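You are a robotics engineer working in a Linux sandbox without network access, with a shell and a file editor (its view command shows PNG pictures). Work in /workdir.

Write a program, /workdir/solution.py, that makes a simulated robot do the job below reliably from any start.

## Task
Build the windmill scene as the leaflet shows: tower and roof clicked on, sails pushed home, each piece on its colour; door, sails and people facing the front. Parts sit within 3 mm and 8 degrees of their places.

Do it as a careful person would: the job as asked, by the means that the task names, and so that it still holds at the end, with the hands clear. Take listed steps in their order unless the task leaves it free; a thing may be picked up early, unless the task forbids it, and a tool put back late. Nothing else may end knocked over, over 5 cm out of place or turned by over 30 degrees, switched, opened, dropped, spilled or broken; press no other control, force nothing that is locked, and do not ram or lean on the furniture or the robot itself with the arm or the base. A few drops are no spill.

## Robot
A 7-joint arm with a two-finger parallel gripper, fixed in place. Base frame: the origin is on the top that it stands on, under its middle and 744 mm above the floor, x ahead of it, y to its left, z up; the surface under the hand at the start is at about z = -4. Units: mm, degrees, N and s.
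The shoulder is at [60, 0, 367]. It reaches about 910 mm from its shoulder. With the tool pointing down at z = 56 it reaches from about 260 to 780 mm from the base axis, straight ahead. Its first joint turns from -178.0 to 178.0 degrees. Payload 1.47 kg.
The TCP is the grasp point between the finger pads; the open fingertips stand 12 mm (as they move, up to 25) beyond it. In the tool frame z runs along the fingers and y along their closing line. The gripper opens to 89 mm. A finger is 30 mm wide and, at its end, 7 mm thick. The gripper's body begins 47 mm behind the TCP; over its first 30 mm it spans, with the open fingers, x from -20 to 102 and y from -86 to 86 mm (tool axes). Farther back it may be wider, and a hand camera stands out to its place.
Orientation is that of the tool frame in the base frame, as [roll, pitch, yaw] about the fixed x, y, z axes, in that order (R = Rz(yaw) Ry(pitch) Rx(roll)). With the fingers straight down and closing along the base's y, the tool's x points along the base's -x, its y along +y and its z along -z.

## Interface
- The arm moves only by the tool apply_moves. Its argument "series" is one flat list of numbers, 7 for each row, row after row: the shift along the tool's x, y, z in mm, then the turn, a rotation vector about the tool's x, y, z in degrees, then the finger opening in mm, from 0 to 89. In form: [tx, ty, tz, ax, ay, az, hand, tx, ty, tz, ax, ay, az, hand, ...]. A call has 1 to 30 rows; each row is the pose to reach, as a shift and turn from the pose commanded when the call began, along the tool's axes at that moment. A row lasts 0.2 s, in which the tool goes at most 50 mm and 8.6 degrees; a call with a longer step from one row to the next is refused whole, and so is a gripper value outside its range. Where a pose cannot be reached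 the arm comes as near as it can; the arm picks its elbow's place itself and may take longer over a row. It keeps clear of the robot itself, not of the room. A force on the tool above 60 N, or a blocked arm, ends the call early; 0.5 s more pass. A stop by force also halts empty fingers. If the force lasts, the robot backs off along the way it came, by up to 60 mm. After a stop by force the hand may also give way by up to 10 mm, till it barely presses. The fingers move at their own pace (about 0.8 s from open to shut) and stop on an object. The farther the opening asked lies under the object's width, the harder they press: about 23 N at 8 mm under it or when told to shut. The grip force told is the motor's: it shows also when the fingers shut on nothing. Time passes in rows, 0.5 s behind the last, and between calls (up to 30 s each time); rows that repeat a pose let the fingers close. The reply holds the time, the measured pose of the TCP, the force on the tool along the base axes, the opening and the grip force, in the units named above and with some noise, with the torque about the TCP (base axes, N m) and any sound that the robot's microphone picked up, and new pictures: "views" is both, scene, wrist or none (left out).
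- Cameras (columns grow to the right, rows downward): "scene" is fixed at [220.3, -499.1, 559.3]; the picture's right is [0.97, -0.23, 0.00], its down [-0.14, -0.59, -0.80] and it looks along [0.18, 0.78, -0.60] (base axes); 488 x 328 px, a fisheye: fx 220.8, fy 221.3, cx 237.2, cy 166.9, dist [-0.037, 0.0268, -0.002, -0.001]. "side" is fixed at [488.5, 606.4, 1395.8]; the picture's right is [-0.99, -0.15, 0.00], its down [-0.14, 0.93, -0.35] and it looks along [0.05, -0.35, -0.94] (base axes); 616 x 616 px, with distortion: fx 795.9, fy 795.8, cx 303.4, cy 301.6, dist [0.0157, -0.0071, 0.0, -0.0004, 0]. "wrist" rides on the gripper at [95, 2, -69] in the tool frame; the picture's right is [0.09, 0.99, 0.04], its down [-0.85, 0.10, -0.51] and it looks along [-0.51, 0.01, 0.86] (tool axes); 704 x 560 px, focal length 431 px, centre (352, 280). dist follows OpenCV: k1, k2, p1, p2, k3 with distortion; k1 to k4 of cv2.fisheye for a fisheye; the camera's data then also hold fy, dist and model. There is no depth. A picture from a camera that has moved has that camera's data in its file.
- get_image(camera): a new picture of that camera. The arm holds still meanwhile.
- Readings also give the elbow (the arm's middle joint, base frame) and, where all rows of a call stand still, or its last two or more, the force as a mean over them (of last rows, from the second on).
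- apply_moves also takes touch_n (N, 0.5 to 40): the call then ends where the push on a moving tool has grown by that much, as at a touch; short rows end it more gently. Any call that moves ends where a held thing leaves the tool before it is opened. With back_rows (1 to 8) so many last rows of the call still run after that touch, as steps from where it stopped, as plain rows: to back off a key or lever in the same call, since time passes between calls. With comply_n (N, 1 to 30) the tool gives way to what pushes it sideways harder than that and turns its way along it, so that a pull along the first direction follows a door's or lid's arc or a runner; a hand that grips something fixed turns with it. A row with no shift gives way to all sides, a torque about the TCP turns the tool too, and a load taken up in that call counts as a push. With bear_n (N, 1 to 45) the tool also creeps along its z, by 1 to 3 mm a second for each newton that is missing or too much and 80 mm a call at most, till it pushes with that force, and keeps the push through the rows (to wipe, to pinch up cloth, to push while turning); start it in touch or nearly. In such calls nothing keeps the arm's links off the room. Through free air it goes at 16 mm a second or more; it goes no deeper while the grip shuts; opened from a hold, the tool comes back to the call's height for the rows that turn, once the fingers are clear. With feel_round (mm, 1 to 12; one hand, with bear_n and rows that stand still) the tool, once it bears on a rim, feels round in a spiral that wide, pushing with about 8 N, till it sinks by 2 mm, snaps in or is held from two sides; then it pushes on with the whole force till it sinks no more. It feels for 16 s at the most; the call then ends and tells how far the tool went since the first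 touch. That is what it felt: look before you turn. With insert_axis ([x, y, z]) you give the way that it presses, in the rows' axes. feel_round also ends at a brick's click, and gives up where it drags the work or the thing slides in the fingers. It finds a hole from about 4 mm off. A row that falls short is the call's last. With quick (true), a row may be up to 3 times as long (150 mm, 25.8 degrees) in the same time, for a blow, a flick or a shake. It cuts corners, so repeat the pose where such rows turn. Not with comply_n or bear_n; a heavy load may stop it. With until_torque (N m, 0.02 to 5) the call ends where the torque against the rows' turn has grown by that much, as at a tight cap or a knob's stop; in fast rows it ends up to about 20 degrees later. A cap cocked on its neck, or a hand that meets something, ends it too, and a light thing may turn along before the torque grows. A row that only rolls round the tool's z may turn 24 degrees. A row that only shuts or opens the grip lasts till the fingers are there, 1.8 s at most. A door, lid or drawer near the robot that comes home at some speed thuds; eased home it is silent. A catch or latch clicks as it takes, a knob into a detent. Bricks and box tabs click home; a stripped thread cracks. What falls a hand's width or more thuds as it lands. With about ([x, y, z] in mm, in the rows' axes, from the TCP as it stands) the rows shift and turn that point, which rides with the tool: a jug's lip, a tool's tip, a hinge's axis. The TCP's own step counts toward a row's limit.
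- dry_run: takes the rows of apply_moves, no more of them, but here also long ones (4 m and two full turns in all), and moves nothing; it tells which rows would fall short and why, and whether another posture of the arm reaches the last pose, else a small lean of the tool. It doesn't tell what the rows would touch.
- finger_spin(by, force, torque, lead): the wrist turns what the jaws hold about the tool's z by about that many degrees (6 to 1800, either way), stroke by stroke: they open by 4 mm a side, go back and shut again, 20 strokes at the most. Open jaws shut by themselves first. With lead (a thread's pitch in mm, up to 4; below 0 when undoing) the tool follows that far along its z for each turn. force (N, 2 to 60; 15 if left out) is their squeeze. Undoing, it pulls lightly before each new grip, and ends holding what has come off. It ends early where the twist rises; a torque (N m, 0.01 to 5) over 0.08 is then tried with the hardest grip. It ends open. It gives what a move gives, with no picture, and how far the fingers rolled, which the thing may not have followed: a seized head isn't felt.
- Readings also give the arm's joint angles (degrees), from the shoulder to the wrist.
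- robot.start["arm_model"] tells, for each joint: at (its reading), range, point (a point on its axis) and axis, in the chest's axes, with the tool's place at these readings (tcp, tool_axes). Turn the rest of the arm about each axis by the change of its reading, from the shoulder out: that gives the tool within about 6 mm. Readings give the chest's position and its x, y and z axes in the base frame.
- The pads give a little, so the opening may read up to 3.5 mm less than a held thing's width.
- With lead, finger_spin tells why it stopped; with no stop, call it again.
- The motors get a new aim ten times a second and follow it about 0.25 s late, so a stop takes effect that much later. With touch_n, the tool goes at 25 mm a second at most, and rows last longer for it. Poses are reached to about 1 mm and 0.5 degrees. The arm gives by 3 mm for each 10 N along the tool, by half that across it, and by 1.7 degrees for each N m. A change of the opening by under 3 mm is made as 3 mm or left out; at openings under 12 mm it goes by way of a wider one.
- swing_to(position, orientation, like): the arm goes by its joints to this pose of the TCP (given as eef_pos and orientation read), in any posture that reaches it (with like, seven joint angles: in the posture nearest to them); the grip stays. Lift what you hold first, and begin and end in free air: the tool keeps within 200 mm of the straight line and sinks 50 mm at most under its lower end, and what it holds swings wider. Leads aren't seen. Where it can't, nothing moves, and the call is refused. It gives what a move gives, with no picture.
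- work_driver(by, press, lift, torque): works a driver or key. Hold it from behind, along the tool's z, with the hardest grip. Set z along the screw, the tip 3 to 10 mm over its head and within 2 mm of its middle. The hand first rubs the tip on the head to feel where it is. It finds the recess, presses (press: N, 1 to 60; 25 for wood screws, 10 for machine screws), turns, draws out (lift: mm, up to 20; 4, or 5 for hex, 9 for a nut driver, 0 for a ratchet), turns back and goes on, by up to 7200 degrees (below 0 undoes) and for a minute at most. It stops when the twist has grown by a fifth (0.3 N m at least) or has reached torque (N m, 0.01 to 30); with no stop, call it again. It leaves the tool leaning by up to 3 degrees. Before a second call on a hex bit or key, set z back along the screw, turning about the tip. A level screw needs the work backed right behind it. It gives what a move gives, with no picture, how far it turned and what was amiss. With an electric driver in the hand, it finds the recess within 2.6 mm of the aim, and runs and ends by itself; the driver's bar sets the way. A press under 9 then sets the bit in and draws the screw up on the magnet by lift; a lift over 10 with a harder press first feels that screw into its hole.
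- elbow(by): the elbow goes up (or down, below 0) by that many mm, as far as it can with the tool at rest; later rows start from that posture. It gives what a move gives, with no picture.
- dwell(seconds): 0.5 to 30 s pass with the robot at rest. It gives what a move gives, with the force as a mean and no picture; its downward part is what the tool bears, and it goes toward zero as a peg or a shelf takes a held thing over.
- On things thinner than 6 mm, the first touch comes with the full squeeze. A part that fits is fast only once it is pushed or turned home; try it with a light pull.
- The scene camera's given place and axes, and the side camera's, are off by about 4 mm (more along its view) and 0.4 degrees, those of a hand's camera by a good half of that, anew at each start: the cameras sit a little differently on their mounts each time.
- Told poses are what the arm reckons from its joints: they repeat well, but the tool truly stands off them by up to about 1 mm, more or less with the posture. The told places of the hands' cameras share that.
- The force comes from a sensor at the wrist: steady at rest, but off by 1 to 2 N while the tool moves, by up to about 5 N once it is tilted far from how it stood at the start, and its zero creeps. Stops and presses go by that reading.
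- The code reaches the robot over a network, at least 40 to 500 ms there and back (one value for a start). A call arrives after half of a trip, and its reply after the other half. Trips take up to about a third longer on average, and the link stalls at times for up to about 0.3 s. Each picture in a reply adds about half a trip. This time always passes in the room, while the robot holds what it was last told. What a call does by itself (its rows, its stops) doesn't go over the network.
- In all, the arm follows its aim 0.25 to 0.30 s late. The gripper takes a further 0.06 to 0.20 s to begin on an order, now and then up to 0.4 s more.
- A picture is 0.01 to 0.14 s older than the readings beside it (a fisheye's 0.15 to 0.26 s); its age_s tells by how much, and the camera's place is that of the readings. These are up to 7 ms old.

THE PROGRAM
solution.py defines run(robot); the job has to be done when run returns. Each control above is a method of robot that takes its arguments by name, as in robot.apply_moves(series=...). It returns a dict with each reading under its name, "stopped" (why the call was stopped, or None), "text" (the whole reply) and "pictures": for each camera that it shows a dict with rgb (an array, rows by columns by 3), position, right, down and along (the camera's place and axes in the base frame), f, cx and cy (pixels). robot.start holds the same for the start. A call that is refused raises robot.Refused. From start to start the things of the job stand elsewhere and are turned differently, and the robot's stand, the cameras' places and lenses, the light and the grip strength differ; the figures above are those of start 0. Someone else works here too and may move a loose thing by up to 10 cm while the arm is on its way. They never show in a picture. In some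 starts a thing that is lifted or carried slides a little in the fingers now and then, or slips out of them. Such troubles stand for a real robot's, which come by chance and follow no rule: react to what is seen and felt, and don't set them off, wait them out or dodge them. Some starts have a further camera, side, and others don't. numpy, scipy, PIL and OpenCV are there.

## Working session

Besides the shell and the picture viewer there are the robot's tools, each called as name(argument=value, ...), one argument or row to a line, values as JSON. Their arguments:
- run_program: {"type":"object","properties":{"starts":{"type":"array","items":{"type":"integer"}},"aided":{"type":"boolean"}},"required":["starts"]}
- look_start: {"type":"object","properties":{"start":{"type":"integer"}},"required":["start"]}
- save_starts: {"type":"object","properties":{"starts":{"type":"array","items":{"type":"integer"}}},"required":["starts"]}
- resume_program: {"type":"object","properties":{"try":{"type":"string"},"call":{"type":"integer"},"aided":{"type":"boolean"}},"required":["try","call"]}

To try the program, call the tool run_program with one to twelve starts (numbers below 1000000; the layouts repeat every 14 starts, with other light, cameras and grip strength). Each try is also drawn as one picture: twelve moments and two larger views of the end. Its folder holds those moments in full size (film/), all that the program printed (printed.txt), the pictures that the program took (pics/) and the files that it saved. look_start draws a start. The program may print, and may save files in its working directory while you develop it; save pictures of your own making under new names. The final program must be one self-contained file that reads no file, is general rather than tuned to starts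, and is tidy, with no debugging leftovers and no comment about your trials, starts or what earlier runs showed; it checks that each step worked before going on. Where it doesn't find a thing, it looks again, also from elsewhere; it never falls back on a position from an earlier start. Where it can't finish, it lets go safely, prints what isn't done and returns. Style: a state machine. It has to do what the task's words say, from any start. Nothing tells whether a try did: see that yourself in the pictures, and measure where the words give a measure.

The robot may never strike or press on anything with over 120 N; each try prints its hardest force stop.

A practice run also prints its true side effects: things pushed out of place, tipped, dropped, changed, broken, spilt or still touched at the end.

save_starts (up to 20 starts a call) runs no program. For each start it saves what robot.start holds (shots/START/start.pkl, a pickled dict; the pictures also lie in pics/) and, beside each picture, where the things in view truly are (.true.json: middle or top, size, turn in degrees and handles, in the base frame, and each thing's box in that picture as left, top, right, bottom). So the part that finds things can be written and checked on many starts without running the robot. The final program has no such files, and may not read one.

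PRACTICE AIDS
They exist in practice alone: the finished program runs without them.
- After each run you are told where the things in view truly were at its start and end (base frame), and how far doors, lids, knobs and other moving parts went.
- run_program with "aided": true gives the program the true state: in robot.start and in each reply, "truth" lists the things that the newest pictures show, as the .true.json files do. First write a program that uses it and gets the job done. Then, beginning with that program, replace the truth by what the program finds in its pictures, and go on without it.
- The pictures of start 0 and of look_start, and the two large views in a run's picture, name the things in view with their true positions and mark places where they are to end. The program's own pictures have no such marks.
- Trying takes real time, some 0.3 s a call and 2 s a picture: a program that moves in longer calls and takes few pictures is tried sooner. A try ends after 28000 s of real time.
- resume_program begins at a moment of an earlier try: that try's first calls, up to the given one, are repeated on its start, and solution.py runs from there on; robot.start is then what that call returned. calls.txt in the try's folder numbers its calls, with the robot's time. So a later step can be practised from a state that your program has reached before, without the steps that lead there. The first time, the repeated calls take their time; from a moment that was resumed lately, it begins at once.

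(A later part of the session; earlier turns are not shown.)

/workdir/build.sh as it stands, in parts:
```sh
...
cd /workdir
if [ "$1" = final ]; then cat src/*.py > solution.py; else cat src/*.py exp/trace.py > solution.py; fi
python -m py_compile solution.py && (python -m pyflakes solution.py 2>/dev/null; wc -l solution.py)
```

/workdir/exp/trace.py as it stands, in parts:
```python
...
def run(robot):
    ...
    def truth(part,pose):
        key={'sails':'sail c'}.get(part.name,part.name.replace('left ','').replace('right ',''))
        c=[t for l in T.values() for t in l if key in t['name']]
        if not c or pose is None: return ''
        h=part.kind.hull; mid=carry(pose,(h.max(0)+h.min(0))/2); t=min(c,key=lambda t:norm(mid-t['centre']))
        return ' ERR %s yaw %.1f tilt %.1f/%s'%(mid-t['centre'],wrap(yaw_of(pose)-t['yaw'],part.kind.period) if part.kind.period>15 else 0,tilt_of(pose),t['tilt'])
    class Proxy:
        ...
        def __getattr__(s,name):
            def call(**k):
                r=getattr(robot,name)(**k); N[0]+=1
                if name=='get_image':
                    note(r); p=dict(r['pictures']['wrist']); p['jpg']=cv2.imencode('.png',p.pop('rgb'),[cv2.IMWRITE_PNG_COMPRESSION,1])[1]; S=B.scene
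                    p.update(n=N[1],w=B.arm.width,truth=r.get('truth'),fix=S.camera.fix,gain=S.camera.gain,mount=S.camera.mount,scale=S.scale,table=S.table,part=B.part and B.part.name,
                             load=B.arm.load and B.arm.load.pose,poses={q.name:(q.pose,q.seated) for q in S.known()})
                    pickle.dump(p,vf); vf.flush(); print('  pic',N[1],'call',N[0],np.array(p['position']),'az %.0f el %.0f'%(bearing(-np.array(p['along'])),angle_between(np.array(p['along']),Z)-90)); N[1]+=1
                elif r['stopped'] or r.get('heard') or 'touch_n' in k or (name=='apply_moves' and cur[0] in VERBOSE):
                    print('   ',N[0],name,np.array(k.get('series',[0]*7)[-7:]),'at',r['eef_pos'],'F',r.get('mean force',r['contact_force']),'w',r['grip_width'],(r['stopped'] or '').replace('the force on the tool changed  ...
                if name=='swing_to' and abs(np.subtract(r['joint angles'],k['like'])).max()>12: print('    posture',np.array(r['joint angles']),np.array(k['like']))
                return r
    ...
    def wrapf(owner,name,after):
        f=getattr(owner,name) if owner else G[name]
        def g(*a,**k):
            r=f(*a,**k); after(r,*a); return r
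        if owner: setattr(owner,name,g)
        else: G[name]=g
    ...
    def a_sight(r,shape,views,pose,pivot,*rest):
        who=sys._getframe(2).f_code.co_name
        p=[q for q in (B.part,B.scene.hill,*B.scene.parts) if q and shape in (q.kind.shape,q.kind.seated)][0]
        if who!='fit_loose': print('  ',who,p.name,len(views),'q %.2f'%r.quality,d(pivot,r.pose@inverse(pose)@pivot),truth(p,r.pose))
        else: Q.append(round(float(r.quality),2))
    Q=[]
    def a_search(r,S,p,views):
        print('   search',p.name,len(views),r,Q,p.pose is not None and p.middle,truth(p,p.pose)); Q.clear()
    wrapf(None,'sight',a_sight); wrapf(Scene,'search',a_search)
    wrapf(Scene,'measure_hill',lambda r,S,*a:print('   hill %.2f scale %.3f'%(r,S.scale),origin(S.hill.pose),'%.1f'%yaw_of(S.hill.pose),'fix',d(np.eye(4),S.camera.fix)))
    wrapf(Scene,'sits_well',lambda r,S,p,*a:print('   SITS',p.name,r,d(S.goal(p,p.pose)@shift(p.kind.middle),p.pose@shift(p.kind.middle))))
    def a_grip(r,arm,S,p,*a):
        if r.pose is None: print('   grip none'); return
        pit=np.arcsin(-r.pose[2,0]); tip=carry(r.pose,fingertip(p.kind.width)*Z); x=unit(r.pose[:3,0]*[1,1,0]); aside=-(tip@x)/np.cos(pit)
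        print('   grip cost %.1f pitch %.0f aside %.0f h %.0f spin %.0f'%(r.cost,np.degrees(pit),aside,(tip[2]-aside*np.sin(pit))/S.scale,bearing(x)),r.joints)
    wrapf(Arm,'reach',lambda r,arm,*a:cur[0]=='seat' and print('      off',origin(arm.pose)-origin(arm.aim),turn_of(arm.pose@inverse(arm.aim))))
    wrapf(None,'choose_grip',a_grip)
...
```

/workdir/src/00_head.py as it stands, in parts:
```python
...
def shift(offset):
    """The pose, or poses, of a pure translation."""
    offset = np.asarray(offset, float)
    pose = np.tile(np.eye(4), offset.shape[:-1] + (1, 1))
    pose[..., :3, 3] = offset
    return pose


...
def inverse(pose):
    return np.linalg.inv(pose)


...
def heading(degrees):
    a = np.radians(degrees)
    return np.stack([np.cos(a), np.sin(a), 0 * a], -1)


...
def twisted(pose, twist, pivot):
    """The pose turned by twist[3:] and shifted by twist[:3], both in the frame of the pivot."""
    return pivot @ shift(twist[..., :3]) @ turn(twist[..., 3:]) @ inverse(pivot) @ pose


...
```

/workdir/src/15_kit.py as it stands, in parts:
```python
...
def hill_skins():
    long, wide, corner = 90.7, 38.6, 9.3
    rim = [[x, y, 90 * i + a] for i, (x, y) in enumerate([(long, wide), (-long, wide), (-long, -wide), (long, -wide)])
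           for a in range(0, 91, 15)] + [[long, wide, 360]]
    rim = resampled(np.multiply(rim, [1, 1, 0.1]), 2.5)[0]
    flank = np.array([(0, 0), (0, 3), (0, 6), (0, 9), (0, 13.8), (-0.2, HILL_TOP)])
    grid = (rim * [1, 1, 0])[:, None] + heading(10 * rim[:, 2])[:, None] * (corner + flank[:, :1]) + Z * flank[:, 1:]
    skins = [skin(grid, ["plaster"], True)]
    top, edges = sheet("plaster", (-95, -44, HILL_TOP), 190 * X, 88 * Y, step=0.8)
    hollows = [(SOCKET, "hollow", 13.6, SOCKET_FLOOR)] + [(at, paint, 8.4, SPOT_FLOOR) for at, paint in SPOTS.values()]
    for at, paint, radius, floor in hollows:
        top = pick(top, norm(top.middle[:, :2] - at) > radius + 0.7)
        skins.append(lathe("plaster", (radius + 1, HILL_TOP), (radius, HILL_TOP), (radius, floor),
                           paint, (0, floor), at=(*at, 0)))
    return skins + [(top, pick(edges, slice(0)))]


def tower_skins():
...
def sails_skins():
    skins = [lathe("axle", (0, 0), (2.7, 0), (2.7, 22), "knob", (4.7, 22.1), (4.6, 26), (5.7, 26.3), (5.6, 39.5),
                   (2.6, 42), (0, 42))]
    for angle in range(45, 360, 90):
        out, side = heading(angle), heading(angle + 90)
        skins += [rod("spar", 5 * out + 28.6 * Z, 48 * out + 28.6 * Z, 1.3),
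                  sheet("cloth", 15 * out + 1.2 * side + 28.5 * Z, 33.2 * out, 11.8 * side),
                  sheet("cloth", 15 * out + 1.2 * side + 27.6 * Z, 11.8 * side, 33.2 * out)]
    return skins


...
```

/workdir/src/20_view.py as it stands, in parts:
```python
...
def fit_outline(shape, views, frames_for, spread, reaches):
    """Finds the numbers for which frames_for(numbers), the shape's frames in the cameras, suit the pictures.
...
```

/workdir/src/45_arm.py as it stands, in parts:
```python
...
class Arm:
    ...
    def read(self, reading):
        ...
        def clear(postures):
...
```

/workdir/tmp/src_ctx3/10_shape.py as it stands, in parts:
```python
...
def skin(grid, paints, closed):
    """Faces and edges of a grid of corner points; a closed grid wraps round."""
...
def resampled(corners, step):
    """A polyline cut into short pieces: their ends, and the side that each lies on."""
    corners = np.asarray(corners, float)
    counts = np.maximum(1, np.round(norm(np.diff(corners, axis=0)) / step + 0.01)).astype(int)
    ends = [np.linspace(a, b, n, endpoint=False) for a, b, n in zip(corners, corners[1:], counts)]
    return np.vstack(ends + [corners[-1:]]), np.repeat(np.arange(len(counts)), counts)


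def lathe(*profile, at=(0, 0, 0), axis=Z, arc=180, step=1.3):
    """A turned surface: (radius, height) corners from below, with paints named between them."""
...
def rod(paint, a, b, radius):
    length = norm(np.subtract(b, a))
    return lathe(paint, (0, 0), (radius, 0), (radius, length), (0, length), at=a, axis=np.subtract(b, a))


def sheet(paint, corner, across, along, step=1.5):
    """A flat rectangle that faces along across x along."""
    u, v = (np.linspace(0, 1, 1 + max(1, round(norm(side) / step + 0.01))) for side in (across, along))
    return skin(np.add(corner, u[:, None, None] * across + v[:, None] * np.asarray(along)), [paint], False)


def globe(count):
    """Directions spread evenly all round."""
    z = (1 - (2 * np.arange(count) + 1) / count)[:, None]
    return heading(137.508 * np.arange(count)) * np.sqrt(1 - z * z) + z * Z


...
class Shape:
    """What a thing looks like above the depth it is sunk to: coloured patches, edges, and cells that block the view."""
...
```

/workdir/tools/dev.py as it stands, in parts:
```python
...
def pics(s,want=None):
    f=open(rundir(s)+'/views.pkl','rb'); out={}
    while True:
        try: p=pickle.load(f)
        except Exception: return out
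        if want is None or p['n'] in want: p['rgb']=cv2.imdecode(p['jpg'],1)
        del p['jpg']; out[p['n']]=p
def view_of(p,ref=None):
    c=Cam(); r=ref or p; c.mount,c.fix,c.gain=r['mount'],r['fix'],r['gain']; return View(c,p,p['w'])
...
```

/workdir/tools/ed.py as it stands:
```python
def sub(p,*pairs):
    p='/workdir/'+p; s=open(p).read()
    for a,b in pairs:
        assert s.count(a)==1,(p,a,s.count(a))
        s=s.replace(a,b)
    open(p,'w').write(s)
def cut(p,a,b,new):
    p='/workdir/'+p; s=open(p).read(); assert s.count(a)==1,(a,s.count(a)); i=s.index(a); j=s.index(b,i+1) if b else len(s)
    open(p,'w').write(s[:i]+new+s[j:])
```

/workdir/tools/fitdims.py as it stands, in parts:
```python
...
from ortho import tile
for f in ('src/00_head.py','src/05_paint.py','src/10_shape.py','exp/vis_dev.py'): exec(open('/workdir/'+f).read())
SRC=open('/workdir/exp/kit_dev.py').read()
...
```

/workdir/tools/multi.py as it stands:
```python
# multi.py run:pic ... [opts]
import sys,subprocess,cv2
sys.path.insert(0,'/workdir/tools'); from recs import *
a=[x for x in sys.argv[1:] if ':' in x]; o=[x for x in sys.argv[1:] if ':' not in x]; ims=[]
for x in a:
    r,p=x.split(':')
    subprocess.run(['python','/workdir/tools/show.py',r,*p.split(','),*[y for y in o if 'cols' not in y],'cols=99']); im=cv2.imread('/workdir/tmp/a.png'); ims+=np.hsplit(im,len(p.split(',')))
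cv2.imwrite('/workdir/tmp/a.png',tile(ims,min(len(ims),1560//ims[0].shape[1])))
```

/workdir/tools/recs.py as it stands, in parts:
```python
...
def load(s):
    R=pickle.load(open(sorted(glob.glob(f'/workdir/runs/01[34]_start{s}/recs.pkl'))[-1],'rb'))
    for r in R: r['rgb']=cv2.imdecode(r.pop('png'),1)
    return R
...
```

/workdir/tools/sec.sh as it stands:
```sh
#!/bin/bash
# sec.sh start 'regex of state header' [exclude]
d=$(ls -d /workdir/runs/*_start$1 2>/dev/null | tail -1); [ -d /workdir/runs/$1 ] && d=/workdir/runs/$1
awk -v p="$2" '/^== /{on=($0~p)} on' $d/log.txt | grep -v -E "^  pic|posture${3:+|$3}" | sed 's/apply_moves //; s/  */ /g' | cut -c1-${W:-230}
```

```bash
cd /workdir && W=150 tools/sec.sh 57 '(PICK|SEAT|PARK|CHECK) sails' 'off' | head -50; grep -h -B2 -A1 "refused" runs/018_start5[13]/log.txt | cut -c1-200
```

```text
== PICK sails call 215 t 254 cpu 22
 grip cost 7.4 pitch -45 aside -11 h 32 spin -75 [ 28.9 62.8 -23.3 70.1 -16.5 11.3 51.1]
 confirm_place sails 1 q 0.70 [-0.3 0. -0. ] [-0. 0. -0.] ERR [-1.3 -0.6 0.4] yaw 0.2 tilt 0.8/0
 220 [-53.5 0.8 54.6 0. 0. -0. 30. ] at [844.3, 178.3, 70.7] F [0.09, 0.04, 0.13] w 30.0 
 gripped 17.6 28.3 of 18.0
== SEAT sails call 223 t 266 cpu 25
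 measure_load sails 1 q 0.63 [-0. -0.6 0.4] [-0. 2.4 -0.1] ERR [ 0.2 -2.3 0. ] yaw -1.2 tilt 90.0/90
 refit hill 1 q 0.63 [ 0. 2. -0.1] [0. 0. 0.] ERR [0.4 0.8 1.8] yaw 0.4 tilt 0.0/0
 refit tower 1 q 0.55 [ 0.2 -0.6 0.1] [-0. 0. -0.] ERR [-0.3 0.2 0.7] yaw -0.0 tilt 0.0/0
 refit roof 0 q 0.00 [-0. 0. -0.] [0. 0. 0.] ERR [-0.6 0.4 1.7] yaw -0.4 tilt 0.0/0
 229 [-31.5 -0.5 30. 0.1 2.4 -0.1 0. ] at [306.1, 172.1, 138.2] F [0.27, 0.5, -0.97] w 17.6 
 measure_load sails 1 q 0.63 [-0. -0. -0.3] [-0. 0.1 0. ] ERR [-0.1 -2.2 0.7] yaw -40.2 tilt 89.4/90
 refit hill 2 q 0.67 [ 0.3 -0.8 0.2] [0. 0. 0.1] ERR [ 0.3 -0.1 2. ] yaw 0.6 tilt 0.0/0
 refit tower 2 q 0.57 [-0.1 0.4 -0.1] [ 0. 0. -0.1] ERR [-0.4 -0.4 0.9] yaw 0.0 tilt 0.0/0
 refit roof 0 q 0.00 [-0. 0. 0.] [0. 0. 0.] ERR [-0.7 -0.2 1.8] yaw -0.3 tilt 0.0/0
 231 [-6.9 0. 6. -0. 0.1 0. 0. ] at [310.1, 180.3, 138.1] F [0.42, -0.01, -0.7] w 17.6 
 232 [-31.4 0. 28.9 0. 0. -0. 0. ] at [311.0, 183.2, 137.9] F [0.2, -0.3, -0.3] w 17.6 stopped in row 4: touc 
 233 [ 0. 0. 0. 0. 0. -0. 0.] at [311.0, 183.2, 137.9] F [0.24, -0.31, -0.26] w 17.6 
 234 [ 1. 0.7 -1.1 0. 0. -0. 0. ] at [311.3, 181.8, 138.6] F [0.2, -0.2, -0.1] w 17.6 
 235 [-30. 0. 27.6 0. 0. -0. 0. ] at [312.2, 184.5, 138.4] F [-0.1, 0.3, -0.4] w 17.6 stopped in row 4: touc 
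 236 [ 0. 0. 0. 0. 0. -0. 0.] at [312.1, 184.5, 138.4] F [-0.12, 0.25, -0.32] w 17.6 
 237 [ 1.4 0.5 -0.7 0. 0. -0. 0. ] at [310.6, 182.8, 139.3] F [-0.1, -0.3, -0.1] w 17.6 
 238 [-29.6 0. 27.2 0. 0. -0. 0. ] at [311.7, 185.8, 138.9] F [0.0, -0.2, -0.7] w 17.6 stopped in row 4: touc 
 239 [-0. 0. 0. 0. 0. -0. 0.] at [311.7, 185.8, 139.0] F [0.11, -0.23, -0.67] w 17.6 
 240 [ 1.5 0.3 -0.5 0. 0. -0. 0. ] at [311.2, 185.0, 139.0] F [0.1, -0.4, -0.4] w 17.6 
 241 [-27.9 0. 25.7 0. 0. -0. 0. ] at [311.6, 187.0, 138.7] F [0.1, 0.0, -0.7] w 17.6 stopped in row 4: touc 
 242 [-0. 0. 0. 0. 0. -0. 0.] at [311.6, 187.0, 138.7] F [0.16, 0.14, -0.77] w 17.6 
 243 [ 1.6 0. -0.5 0. 0. -0. 0. ] at [310.6, 185.2, 138.6] F [0.1, 0.1, -0.7] w 17.6 
 244 [-27.9 0. 25.7 0. 0. -0. 0. ] at [311.4, 187.8, 139.2] F [0.3, -0.3, -0.8] w 17.6 stopped in row 4: touc 
 245 [-0. 0. 0. 0. 0. -0. 0.] at [311.4, 187.8, 139.1] F [0.25, -0.34, -0.83] w 17.6 
 measure_load sails 1 q 0.58 [ 0.7 0.1 -0. ] [-0. 3.8 0.1] ERR [-0.5 -5.7 0.9] yaw 35.3 tilt 90.4/90
 refit hill 1 q 0.68 [-0.3 3.5 0.3] [ 0. 0. -1.1] ERR [ 0.5 -0.7 2.3] yaw 0.5 tilt 0.0/0
 refit tower 1 q 0.61 [-0.2 0.2 -0.1] [0. 0. 0.] ERR [-0.3 -1. 1.1] yaw -0.1 tilt 0.0/0
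 refit roof 0 q 0.00 [ 0. -0. 0.] [0. 0. 0.] ERR [-0.6 -0.8 2. ] yaw 0.5 tilt 0.0/0
 247 [ 5.5 -0. -5.1 0. 0. -0. 0. ] at [308.2, 180.5, 139.0] F [0.2, 0.4, -0.8] w 17.6 
 248 [-7.5 -0.7 4.4 0.1 2.7 0.3 0. ] at [313.9, 187.9, 138.8] F [0.25, -0.04, -0.47] w 17.6 
 249 [-33.2 0. 26.7 0. -0. 0. 0. ] at [314.4, 188.5, 138.8] F [0.1, 0.1, -0.4] w 17.6 stopped in row 3: touc 
 250 [-0. 0. -0. 0. -0. 0. 0.] at [314.4, 188.5, 138.7] F [0.07, 0.13, -0.38] w 17.6 
 251 [ 1.5 0.4 -0.5 0. -0. 0. 0. ] at [312.4, 187.5, 138.6] F [0.1, -0.1, -0.7] w 17.6 
 252 [-34. 0. 27.4 0. -0. 0. 0. ] at [313.8, 190.1, 138.4] F [0.4, 0.1, -0.5] w 17.6 stopped in row 4: touc 
 253 [-0. 0. -0. 0. -0. 0. 0.] at [313.8, 190.0, 138.4] F [0.39, 0.08, -0.51] w 17.6 
 measure_load sails 1 q 0.62 [-0.2 -0.1 0. ] [-0. -1.8 0.1] ERR [ 0.6 -3. 0.4] yaw -31.4 tilt 89.1/89
 refit hill 1 q 0.73 [-0.4 2. -0.1] [ 0. 0. -0.5] ERR [ 0.9 -0.7 2.2] yaw -0.1 tilt 0.0/0
 refit tower 1 q 0.61 [-0.1 0.2 -0.2] [ 0. 0. -0.] ERR [ 0.6 -0.3 0.8] yaw 0.4 tilt 0.0/0
 refit roof 0 q 0.00 [-0. 0. -0.] [0. 0. 0.] ERR [ 0.3 -0.1 1.8] yaw 0.0 tilt 0.0/0
 255 [ 3.1 -0. -2.5 0. -0. 0. 0. ] at [311.9, 185.8, 138.8] F [0.4, 0.4, -0.9] w 17.2 
 256 [-0.8 -0.4 2.5 -0. -2.3 0.2 0. ] at [311.7, 188.6, 138.7] F [-0.04, -0.29, -0.76] w 17.2 
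 257 [-32.8 0. 28.1 0. 0. 0. 0. ] at [312.9, 191.3, 138.3] F [0.2, 0.0, -0.3] w 17.2 stopped in row 4: touc 
 258 [ 0. -0. 0. 0. 0. 0. 0.] at [312.9, 191.3, 138.3] F [0.21, -0.06, -0.3] w 17.2 
 259 [ 0.9 0.6 -1.2 0. 0. 0. 0. ] at [312.5, 189.3, 139.0] F [0.2, 0.1, -0.4] w 17.2 
   gripped 19.2 28.1 of 19.7
== SEAT sails call 223 t 267 cpu 26
SETBACK seat: a swing was refused: it found no way there; nothing moved
== RECOVER sails call 223 t 267 cpu 26
--
   gripped 61.2 28.3 of 61.8
== SEAT roof call 187 t 252 cpu 22
SETBACK seat: a swing was refused: it found no way there; nothing moved
== RECOVER roof call 187 t 253 cpu 23
```

```bash
cd /workdir && for s in 50 51 53 56; do echo "# $s"; W=135 tools/sec.sh $s '(SEAT|CHECK) sails' 'off|refit (hill|tower)|== ' | awk '/measure_load/{if(last~/measure_load/){last=$0;next}} {last=$0; print}' | sed 's/\[[^]]*\] at/at/; s/ w [0-9.]*//; s/stopped in //' | awk '/ at /{printf "%s;", $0; next} {print ""; printf "%s", $0}' | tail -n 5 | cut -c1-1100; echo; done; sed -n 178,182p runs/018_start52/calls.txt | cut -c1-300
```

```text
# 50
 <genexpr> sails 2 q 0.22 [-0.8 0.4 -0.1] [1.6 4. 0.2] ERR [ 1.3 -0.8 0.9] yaw 38.5 tilt 94.3/92
 <genexpr> sails 2 q 0.21 [-1.4 0.2 -0.1] [0.9 4.9 0.3] ERR [ 1.3 -0.5 1.5] yaw 38.7 tilt 95.3/92
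 <genexpr> sails 2 q 0.21 [-1.4 -0.1 0.1] [ 0.2 5.5 -0.5] ERR [ 1.2 -0.2 1.5] yaw 38.5 tilt 95.8/92
 <genexpr> sails 2 q 0.22 [-1.6 -0.8 0.1] [-1.9 5.8 -1.3] ERR [1.1 0.6 1.7] yaw 39.5 tilt 96.1/92
 SITS sails True [ 0.8 -0.4 0. ] [-0.4 1.9 0.7]

# 51
 <genexpr> sails 2 q 0.20 [-0.4 0.5 0.5] [ 3.9 -0.9 0.2] ERR [ 0.5 -1.2 1.9] yaw -3.8 tilt 93.9/92
 <genexpr> sails 2 q 0.18 [-0.6 0.8 0.7] [ 4.9 -0.4 0.2] ERR [ 0.5 -1. 2.3] yaw -4.3 tilt 94.9/92
 <genexpr> sails 2 q 0.16 [-0.3 0.8 1.1] [ 4.2 -1.2 -0.7] ERR [-0. -1. 2.2] yaw -5.3 tilt 94.2/92
 <genexpr> sails 2 q 0.18 [-0.1 -0.2 0.8] [3.9 0.5 2.9] ERR [ 0.1 -1.2 1.3] yaw -4.4 tilt 93.9/92
 SITS sails True [-0.2 -1.2 1.6] [ 1.9 0.7 -0.4]

# 53
 <genexpr> sails 2 q 0.20 [ 0.7 2.3 -0.1] [ 0.4 -1.1 -1.7] ERR [ 1.1 -0.8 -0.3] yaw -1.8 tilt 90.5/92
 <genexpr> sails 2 q 0.18 [0.7 2.3 0.2] [-0.6 -0.5 -1. ] ERR [ 1.1 -1.1 -0.3] yaw -0.7 tilt 89.5/92
 <genexpr> sails 2 q 0.17 [ 1.6 2. -0.4] [-0. -2.6 0.5] ERR [ 1.8 -0.2 -0.6] yaw -3.2 tilt 90.1/92
 <genexpr> sails 2 q 0.18 [ 1.3 1.2 -1. ] [-1.3 -1.4 -0.2] ERR [ 1.4 0.2 -1.5] yaw -0.8 tilt 88.8/92
 SITS sails True [ 1. -1.1 0. ] [ 1.8 0.1 -4.3]

# 56
 <genexpr> sails 2 q 0.20 [-0.5 0.3 0.7] [ 0.7 0.7 -0.4] ERR [-0.1 0.9 0.2] yaw -0.1 tilt 90.8/92
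 <genexpr> sails 2 q 0.20 [0.1 0.1 0.5] [ 0. -0.8 -0.4] ERR [-0.3 0.3 0.1] yaw -1.4 tilt 90.2/92
 <genexpr> sails 2 q 0.21 [-0.1 0.1 0.6] [ 0.3 -0.2 0.2] ERR [-0.3 0.5 0.1] yaw -1.0 tilt 90.4/92
 <genexpr> sails 2 q 0.19 [-0. 0.2 0.5] [ 0.6 -0.2 -0.8] ERR [-0.3 0.4 0.1] yaw -1.3 tilt 90.7/92
 SITS sails True [-0.3 -0.7 0.4] [ 1.8 0.1 -0.9]

178 270.5 s apply_moves
179 272.2 s apply_moves
180 273.6 s apply_moves
181 275.3 s dwell
182 275.4 s get_image
```

```bash
cd /workdir && awk '/^== /{on=($0~"SEAT sails")} on' runs/018_start57/log.txt | grep -E "^==|pic" | head -5;  awk '/^== /{on=($0~"SEAT sails")} on' runs/018_start52/log.txt | grep -E "pic" | head -4
```

```text
== SEAT sails call 223 t 266 cpu 25
  pic 59 call 228 [230.7  34.2 131.4] az -102 el 2
  pic 60 call 230 [253.1  71.5 132.6] az -100 el 3
  pic 61 call 246 [258.2  87.1 133.7] az -100 el 3
  pic 62 call 254 [265.8  87.  134.3] az -97 el 4
  pic 50 call 209 [472.2 233.1 268.1] az 146 el 76
  pic 51 call 211 [493.5 200.6 268.3] az 160 el 75
  pic 52 call 215 [506.1 188.9 268.7] az 160 el 75
  pic 53 call 223 [571.7 196.9 262. ] az 27 el 71
```

```bash
cd /workdir && sed -i "s/if who!='fit_loose': print/if who not in ('fit_loose','<genexpr>'): print/" exp/trace.py && python - <<'E'
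import sys; sys.path.insert(0,'/workdir/tools')
from ed import *
sub('exp/trace.py',("""    wrapf(None,'sight',a_sight);""","""    wrapf(Scene,'measure_seated',lambda r,S,p,v:(print('   measure_seated',p.name,len(v),r,max(Q or [0]),truth(p,p.pose)),Q.clear()))
    wrapf(None,'sight',a_sight);"""),
("""                r=getattr(robot,name)(**k); N[0]+=1
""","""                try: r=getattr(robot,name)(**k); N[0]+=1
                except robot.Refused as e: print('    REFUSED',N[0],name,e,B.arm.joints,{a:np.round(b,1).tolist() for a,b in k.items() if a!='series'}); raise
"""))
E
for s in 50 51 53 56; do echo "# $s"; W=135 tools/sec.sh $s 'SEAT sails' 'off|refit|== |measure' | sed 's/\[[^]]*\] at//; s/ w [0-9.]*//; s/stopped in //' | tr '\n' ';' | sed 's/  */ /g' | cut -c1-1000; echo; done; cd tools; python multi.py 57:60,61 52:51,52 size=740
```

```text
# 50
 199 [293.2, 397.8, 154.3] F [0.58, 0.36, -0.37] ; 201 [303.1, 397.6, 154.1] F [0.65, 0.07, -0.37] ; 202 [320.3, 396.7, 154.2] F [0.5, -0.8, -1.2] row 14: tou ; 203 [320.3, 396.7, 154.2] F [0.36, -0.87, -1.1] ; 204 [319.0, 396.6, 153.9] F [0.7, -0.8, -0.4] ; 205 [343.4, 396.4, 154.0] F [0.3, 0.6, 0.1] row 23: tou ; 206 [343.4, 396.4, 154.0] F [0.48, 0.7, 0.01] ; 207 [343.4, 396.4, 154.0] F [0.59, 0.77, -0.01] ; 208 [343.4, 396.4, 154.0] F [0.64, 0.76, -0.05] ; 209 [343.1, 396.4, 153.1] F [0.29, 0.58, 0.41] ; 210 [343.1, 396.4, 153.1] F [0.33, 0.62, 0.42] ; 211 [343.1, 396.4, 153.1] F [0.31, 0.63, 0.42] ; 212 [343.1, 396.4, 153.1] F [0.32, 0.61, 0.35] ; 213 [343.2, 396.9, 153.1] F [-0.52, -1.76, 1.22] ; 214 [343.2, 396.6, 153.1] F [0.04, -0.77, 0.37] ; 215 [343.2, 396.6, 153.1] F [0.08, -0.69, 0.45] ; 216 [343.2, 396.6, 153.1] F [0.07, -0.7, 0.37] ; 217 [343.2, 396.6, 153.1] F [0.08, -0.66, 0.39] ; 218 [343.2, 396.6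, 153.1] F [0.19, 0.14, 0.28] ; 219 [253.5, 398.1, 155.9] F [0.7, 0.1, 0

# 51
SETBACK seat: a swing was refused: it found no way there; nothing moved; 255 [458.7, 249.4, 154.1] F [-0.27, -0.5, -0.5] ; 257 [466.2, 243.6, 154.1] F [-0.12, -0.44, -0.83] ; 258 [497.2, 217.5, 153.5] F [-0.2, -0.3, -0.4] row 28: tou ; 259 [497.1, 217.5, 153.5] F [-0.2, -0.29, -0.31] ; 260 [496.4, 218.5, 154.7] F [-0.4, -0.6, -0.6] ; 261 [498.4, 217.0, 154.8] F [-0.2, -0.4, -0.7] row 5: touc ; 262 [498.4, 216.9, 154.7] F [-0.17, -0.45, -0.67] ; 263 [498.4, 216.9, 154.7] F [-0.17, -0.46, -0.69] ; 264 [498.4, 216.9, 154.7] F [-0.16, -0.44, -0.7] ; 265 [498.4, 216.9, 154.7] F [-0.15, -0.44, -0.73] ; 266 [498.4, 216.9, 154.7] F [-0.11, -0.45, -0.75] ; 267 [498.6, 216.8, 153.5] F [-0.37, -0.62, -0.61] ; 268 [498.6, 216.8, 153.5] F [-0.36, -0.58, -0.69] ; 269 [498.6, 216.8, 153.5] F [-0.33, -0.59, -0.7] ; 270 [498.6, 216.8, 153.5] F [-0.32, -0.6, -0.74] ; 271 [498.4, 216.8, 152.8] F [-0.38, -0.46, -0.32] ; 272 [432.4, 271.2, 154.6] F [-0.2, -0.4, -0.5] ;

# 53
 260 [160.0, 362.1, 173.6] F [0.76, 1.02, -0.85] ; 262 [157.1, 371.3, 174.0] F [0.72, 0.88, -0.63] ; 263 [154.3, 381.5, 173.3] F [0.6, 0.7, -0.9] row 9: touc ; 264 [154.3, 381.3, 173.2] F [0.67, 0.72, -0.9] ; 265 [154.8, 379.9, 173.0] F [0.5, 0.7, -0.8] ; 266 [144.8, 414.8, 172.7] F [0.7, 0.2, -0.6] row 30: tou ; 267 [144.8, 414.8, 172.6] F [0.6, 0.42, -0.66] ; 268 [144.8, 414.8, 172.6] F [0.57, 0.59, -0.75] ; 269 [144.8, 414.8, 172.6] F [0.51, 0.62, -0.78] ; 270 [144.8, 414.8, 172.6] F [0.53, 0.61, -0.76] ; 271 [144.9, 414.7, 172.1] F [0.77, -0.07, 0.65] ; 272 [145.0, 414.7, 172.0] F [0.59, 0.47, -0.09] ; 273 [169.0, 328.8, 175.7] F [0.4, 0.6, -0.3] ; 642 [160.8, 359.2, 164.0] F [1.03, 0.69, -1.16] ; 644 [158.3, 368.2, 162.7] F [1.17, 0.45, -1.16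] ; 645 [155.5, 374.5, 163.4] F [1.3, 0.4, -1.1] row 6: touc ; 646 [155.5, 374.2, 163.3] F [1.14, 0.25, -1.15] ; 648 [157.5, 368.3, 163.4] F [0.9, 0.6, -1.2] ; 649 [158.8, 368.1, 169.1] F [0.83, 0.31, -1.2] ; 650 [156.5, 376.9, 169.0] F [1.3, 

# 56
 196 [590.6, 212.3, 172.3] F [0.08, -0.16, -0.67] ; 198 [598.0, 205.4, 172.5] F [-0.01, -0.09, -0.8] ; 199 [607.7, 195.3, 172.3] F [-0.1, -0.2, -0.4] row 11: tou ; 200 [607.7, 195.3, 172.3] F [-0.03, -0.29, -0.41] ; 201 [606.4, 196.7, 172.9] F [-0.1, -0.3, -0.9] ; 202 [629.3, 173.4, 172.6] F [-0.5, 0.4, -0.5] row 29: tou ; 203 [629.2, 173.3, 172.4] F [-0.27, 0.13, -0.59] ; 204 [629.2, 173.4, 172.3] F [-0.2, -0.04, -0.68] ; 205 [629.2, 173.4, 172.3] F [-0.14, -0.09, -0.7] ; 206 [629.2, 173.4, 172.3] F [-0.11, -0.1, -0.71] ; 207 [629.2, 173.4, 172.3] F [-0.09, -0.08, -0.71] ; 208 [629.2, 173.4, 172.1] F [-0.04, -0.05, -0.51] ; 209 [629.2, 173.4, 172.1] F [-0.01, -0.02, -0.46] ; 210 [629.3, 173.6, 171.7] F [-0.78, -0.07, 1.57] ; 211 [629.3, 173.5, 171.8] F [-0.02, -0.25, 1.14] ; 212 [629.3, 173.5, 171.8] F [-0.19, -0.28, 0.55] ; 213 [629.3, 173.5, 171.8] F [-0.16, -0.15, 0.2] ; 214 [564.7, 235.6, 172.2] F [0.4, 0.0, 0.0] ;
```

View /workdir/tmp/a.png

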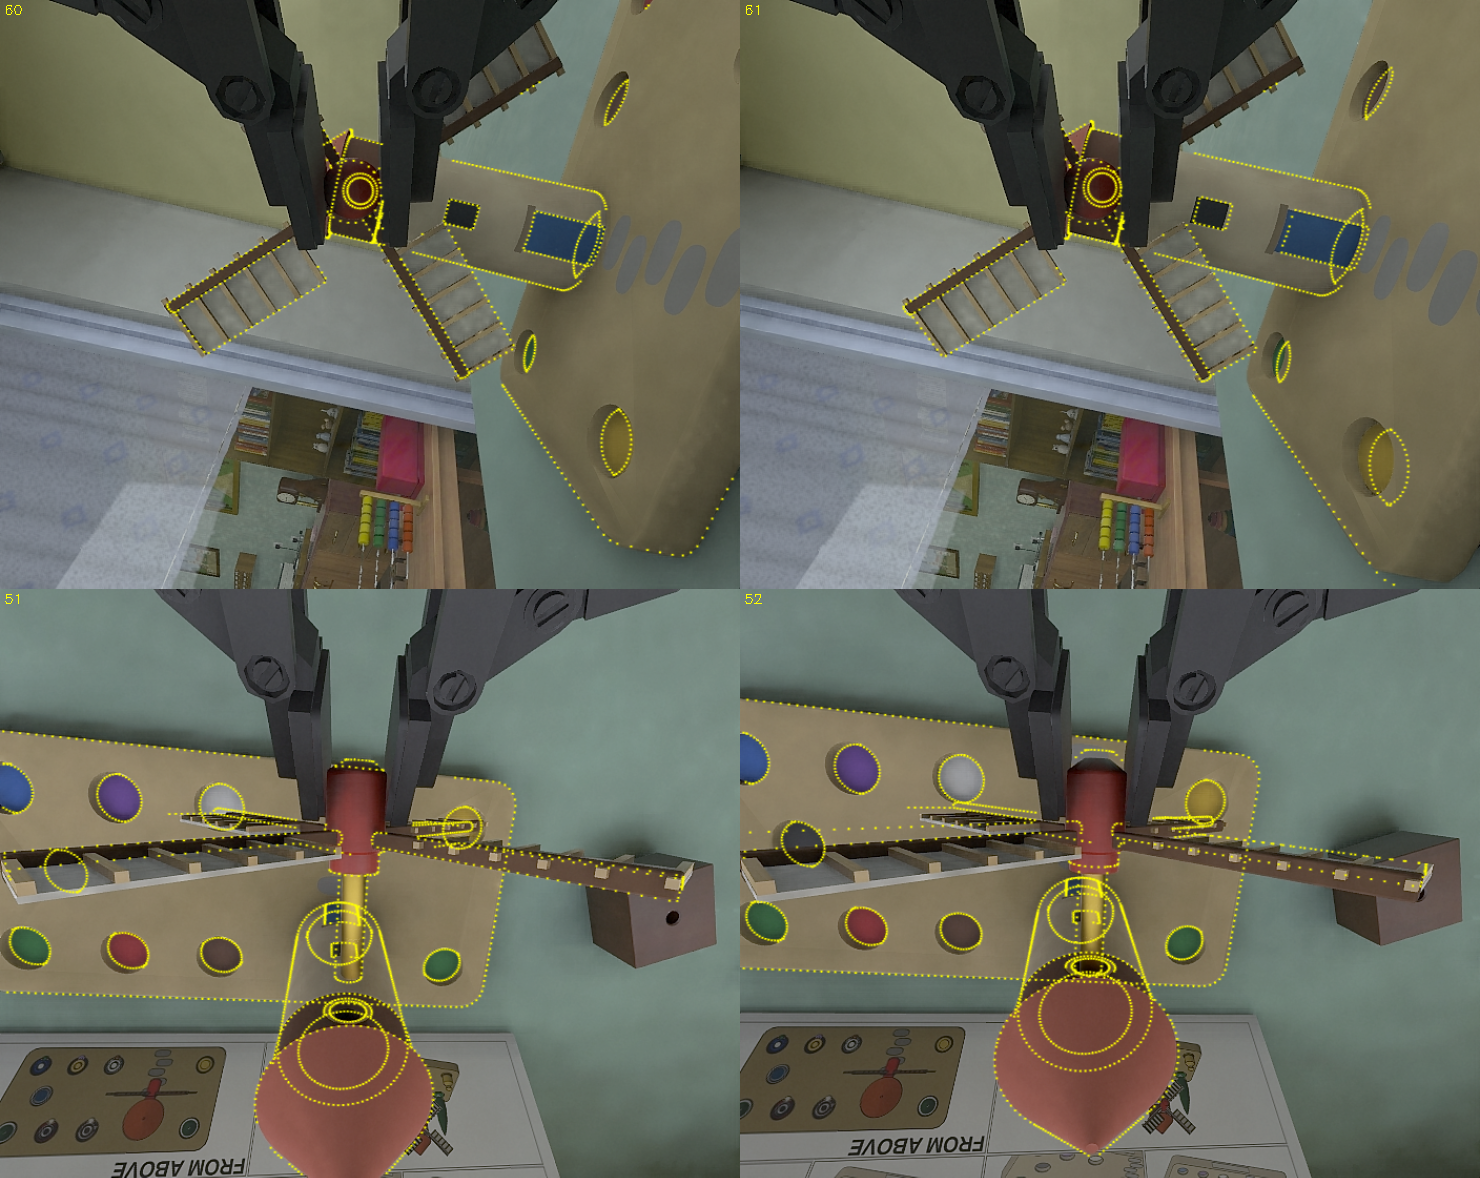

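```bash
cd /workdir && cat > tmp/e1.py <<'E'
import sys; sys.path.insert(0,'/workdir/tools')
from ed import *
cut('src/15_kit.py','''                  sheet("cloth", 15 * out + 1.2 * side + 28.5 * Z, 33.2''','''    return skins

''','''                  plank("cloth", 15 * out + 1.2 * side + 27.7 * Z, 11.8 * side - 2 * Z, 1.1 * Z, 33.2 * out)]
''')
sub('src/10_shape.py',('''def globe(count):''','''def plank(paint, corner, wide, thick, long):
    """A box whose three sides, in this order, are right-handed."""
    rim = resampled(np.array([(-1, -1), (1, -1), (1, 1), (-1, 1), (-1, -1)]) @ [wide, thick] / 2, 1.5)[0]
    size, run = np.array([(0, 0), *((1, share) for share in np.linspace(0, 1, 24)), (0, 1)]).T[..., None]
    return skin(corner + (wide + thick) / 2 + size * rim[:, None] + run * long, [paint], True)


def globe(count):'''))
E
python tmp/e1.py; cat > tools/t19.py <<'E'
# collect sails views -> tmp/sails.pkl
from dev import *
import re
out=[]
for d in sorted(glob.glob('/workdir/runs/01[6-9]_start*')+glob.glob('/workdir/runs/02*_start*')):
    if not os.path.exists(d+'/views.pkl'): continue
    log=open(d+'/log.txt').read(); groups=[]
    for b in log.split('== '):
        g=[int(n) for n in re.findall(r'  pic (\d+)',b)]
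        if len(g)>=2 and b.startswith(('SEAT sails','INSPECT sails')) and 'LOST' not in b or b.startswith('CHECK sails') and 'SITS sails True' in b: groups.append((b.split()[0],g[:2]))
    seen=set(); groups=[g for g in groups if not (g[0] in seen or seen.add(g[0]))]
    if not groups: continue
    P=pics(os.path.basename(d),[n for _,g in groups for n in g])
    for k,g in groups:
        if g[-1]+1 in P and P[g[0]]['truth']: out.append((d[-11:],k,[P[n] for n in g],P[g[-1]+1]))
pickle.dump(out,open('/workdir/tmp/sails.pkl','wb')); print([(a,k) for a,k,*_ in out if k=='SEAT'],len(out))
E
cd tools; python t19.py; cat > t20.py <<'E'
from dev import *
D=pickle.load(open('/workdir/tmp/sails.pkl','rb'))
def sk(pitch=2,z0=27.7,th=1.1,sq=1,sz=28.6,sw=2.6,sh=2.6,L=48,w=11.8,top=42,cz=39.5,ct=2.6):
    skins = [lathe("axle", (0, 0), (2.7, 0), (2.7, 22), "knob", (4.7, 22.1), (4.6, 26), (5.7, 26.3), (5.6, cz),(ct, top), (0, top))]
    for angle in range(45, 360, 90):
        out, side = heading(angle), heading(angle + 90)
        skins += [plank("spar", 5*out-sw/2*side+(sz-sh/2)*Z, sw*side, sh*Z, (L-5)*out) if sq else rod("spar", 5 * out + 28.6 * Z, 48 * out + 28.6 * Z, 1.3),
                  plank("cloth", 15 * out + 1.2 * side + z0 * Z, w * side-pitch*Z, th*Z,(L-14.8) * out)]
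    return skins
sets=[]
for name,k,ps,q in D:
    if k=='SEAT':
        v=view_of(ps[0]); sets.append((k,[v],v.tool@ps[0]['load'],False,q['scale']))
    elif 'sails' in q['poses']: sets.append((k,[view_of(p,q) for p in ps],*q['poses']['sails'],q['scale']))
sets=[s for k in ('SEAT','INSPECT','CHECK') for s in [t for t in sets if t[0]==k][-8:]]
def score(**kw):
    r={}; S=sk(**kw)
    for k,V,pose,seated,sc in sets:
        sh=Shape(S,sc,22 if seated else -1); cams=inverse(np.array([v.pose for v in V])); piv=pose@shift(sc*28*Z)
        r.setdefault(k,[]).append(fit_outline(sh,V,lambda t:cams@twisted(pose,t,piv),[2,2,2,2,2,4],(8,5,3,2)).support)
    m=[np.mean(v) for v in r.values()]; print(kw,np.round(m,3),np.mean(m).round(3))
if __name__=='__main__':
    for kw in eval(sys.argv[1]): score(**kw)
E
python t20.py "[dict(sq=0),{},dict(pitch=0),dict(pitch=1),dict(pitch=3),dict(z0=27.2),dict(z0=28.2),dict(sh=3.2),dict(sh=2.1),dict(sw=2.1),dict(sw=3.1),dict(L=47.5),dict(L=48.5),dict(w=11.3),dict(w=12.3),dict(top=41.3),dict(sz=28.1),dict(sz=29.1)]"
```

```text
[('017_start44', 'SEAT'), ('017_start45', 'SEAT'), ('017_start46', 'SEAT'), ('017_start48', 'SEAT'), ('018_start50', 'SEAT'), ('018_start51', 'SEAT'), ('018_start52', 'SEAT'), ('018_start53', 'SEAT'), ('018_start56', 'SEAT'), ('018_start57', 'SEAT')] 29
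{'sq': 0} [0.34 0.37 0.37] 0.36
{} [0.35 0.38 0.37] 0.365
{'pitch': 0} [0.42 0.44 0.46] 0.44
{'pitch': 1} [0.36 0.39 0.4 ] 0.386
{'pitch': 3} [0.33 0.36 0.36] 0.349
{'z0': 27.2} [0.33 0.35 0.34] 0.342
{'z0': 28.2} [0.36 0.37 0.38] 0.37
{'sh': 3.2} [0.35 0.31 0.33] 0.333
{'sh': 2.1} [0.32 0.4  0.37] 0.363
{'sw': 2.1} [0.35 0.41 0.41] 0.391
{'sw': 3.1} [0.35 0.33 0.34] 0.339
{'L': 47.5} [0.35 0.38 0.37] 0.365
{'L': 48.5} [0.35 0.37 0.36] 0.36
{'w': 11.3} [0.34 0.38 0.39] 0.369
{'w': 12.3} [0.34 0.38 0.38] 0.367
{'top': 41.3} [0.35 0.37 0.36] 0.363
{'sz': 28.1} [0.37 0.38 0.38] 0.375
{'sz': 29.1} [0.31 0.34 0.34] 0.329
```

```bash
cd /workdir/tools; python t20.py "[dict(dict(pitch=0,sw=2.1),**k) for k in [{},dict(sq=0),dict(pitch=-.5),dict(pitch=-1.5),dict(z0=27.2),dict(z0=26.7),dict(z0=28.2),dict(th=.6),dict(th=.6,z0=27.2),dict(sh=3),dict(sh=2.1),dict(sw=1.7),dict(L=47.5),dict(w=11.3),dict(w=12.3),dict(top=41.3),dict(ct=3.6),dict(cz=40.3),dict(sz=28.2),dict(sz=29)]]"
```

```text
{'pitch': 0, 'sw': 2.1} [0.42 0.48 0.49] 0.467
{'pitch': 0, 'sw': 2.1, 'sq': 0} [0.4  0.43 0.44] 0.422
{'pitch': -0.5, 'sw': 2.1} [0.41 0.48 0.47] 0.454
{'pitch': -1.5, 'sw': 2.1} [0.36 0.42 0.42] 0.401
{'pitch': 0, 'sw': 2.1, 'z0': 27.2} [0.4  0.44 0.45] 0.428
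{'pitch': 0, 'sw': 2.1, 'z0': 26.7} [0.36 0.39 0.41] 0.388
{'pitch': 0, 'sw': 2.1, 'z0': 28.2} [0.42 0.46 0.47] 0.45
{'pitch': 0, 'sw': 2.1, 'th': 0.6} [0.42 0.48 0.49] 0.464
{'pitch': 0, 'sw': 2.1, 'th': 0.6, 'z0': 27.2} [0.39 0.42 0.45] 0.423
{'pitch': 0, 'sw': 2.1, 'sh': 3} [0.45 0.46 0.48] 0.46
{'pitch': 0, 'sw': 2.1, 'sh': 2.1} [0.37 0.46 0.45] 0.425
{'pitch': 0, 'sw': 1.7} [0.39 0.47 0.47] 0.444
{'pitch': 0, 'sw': 2.1, 'L': 47.5} [0.43 0.48 0.49] 0.471
{'pitch': 0, 'sw': 2.1, 'w': 11.3} [0.4  0.48 0.48] 0.453
{'pitch': 0, 'sw': 2.1, 'w': 12.3} [0.41 0.43 0.43] 0.426
{'pitch': 0, 'sw': 2.1, 'top': 41.3} [0.43 0.48 0.48] 0.464
{'pitch': 0, 'sw': 2.1, 'ct': 3.6} [0.42 0.48 0.49] 0.463
{'pitch': 0, 'sw': 2.1, 'cz': 40.3} [0.42 0.48 0.48] 0.462
{'pitch': 0, 'sw': 2.1, 'sz': 28.2} [0.44 0.47 0.48] 0.463
{'pitch': 0, 'sw': 2.1, 'sz': 29} [0.38 0.45 0.45] 0.426
```

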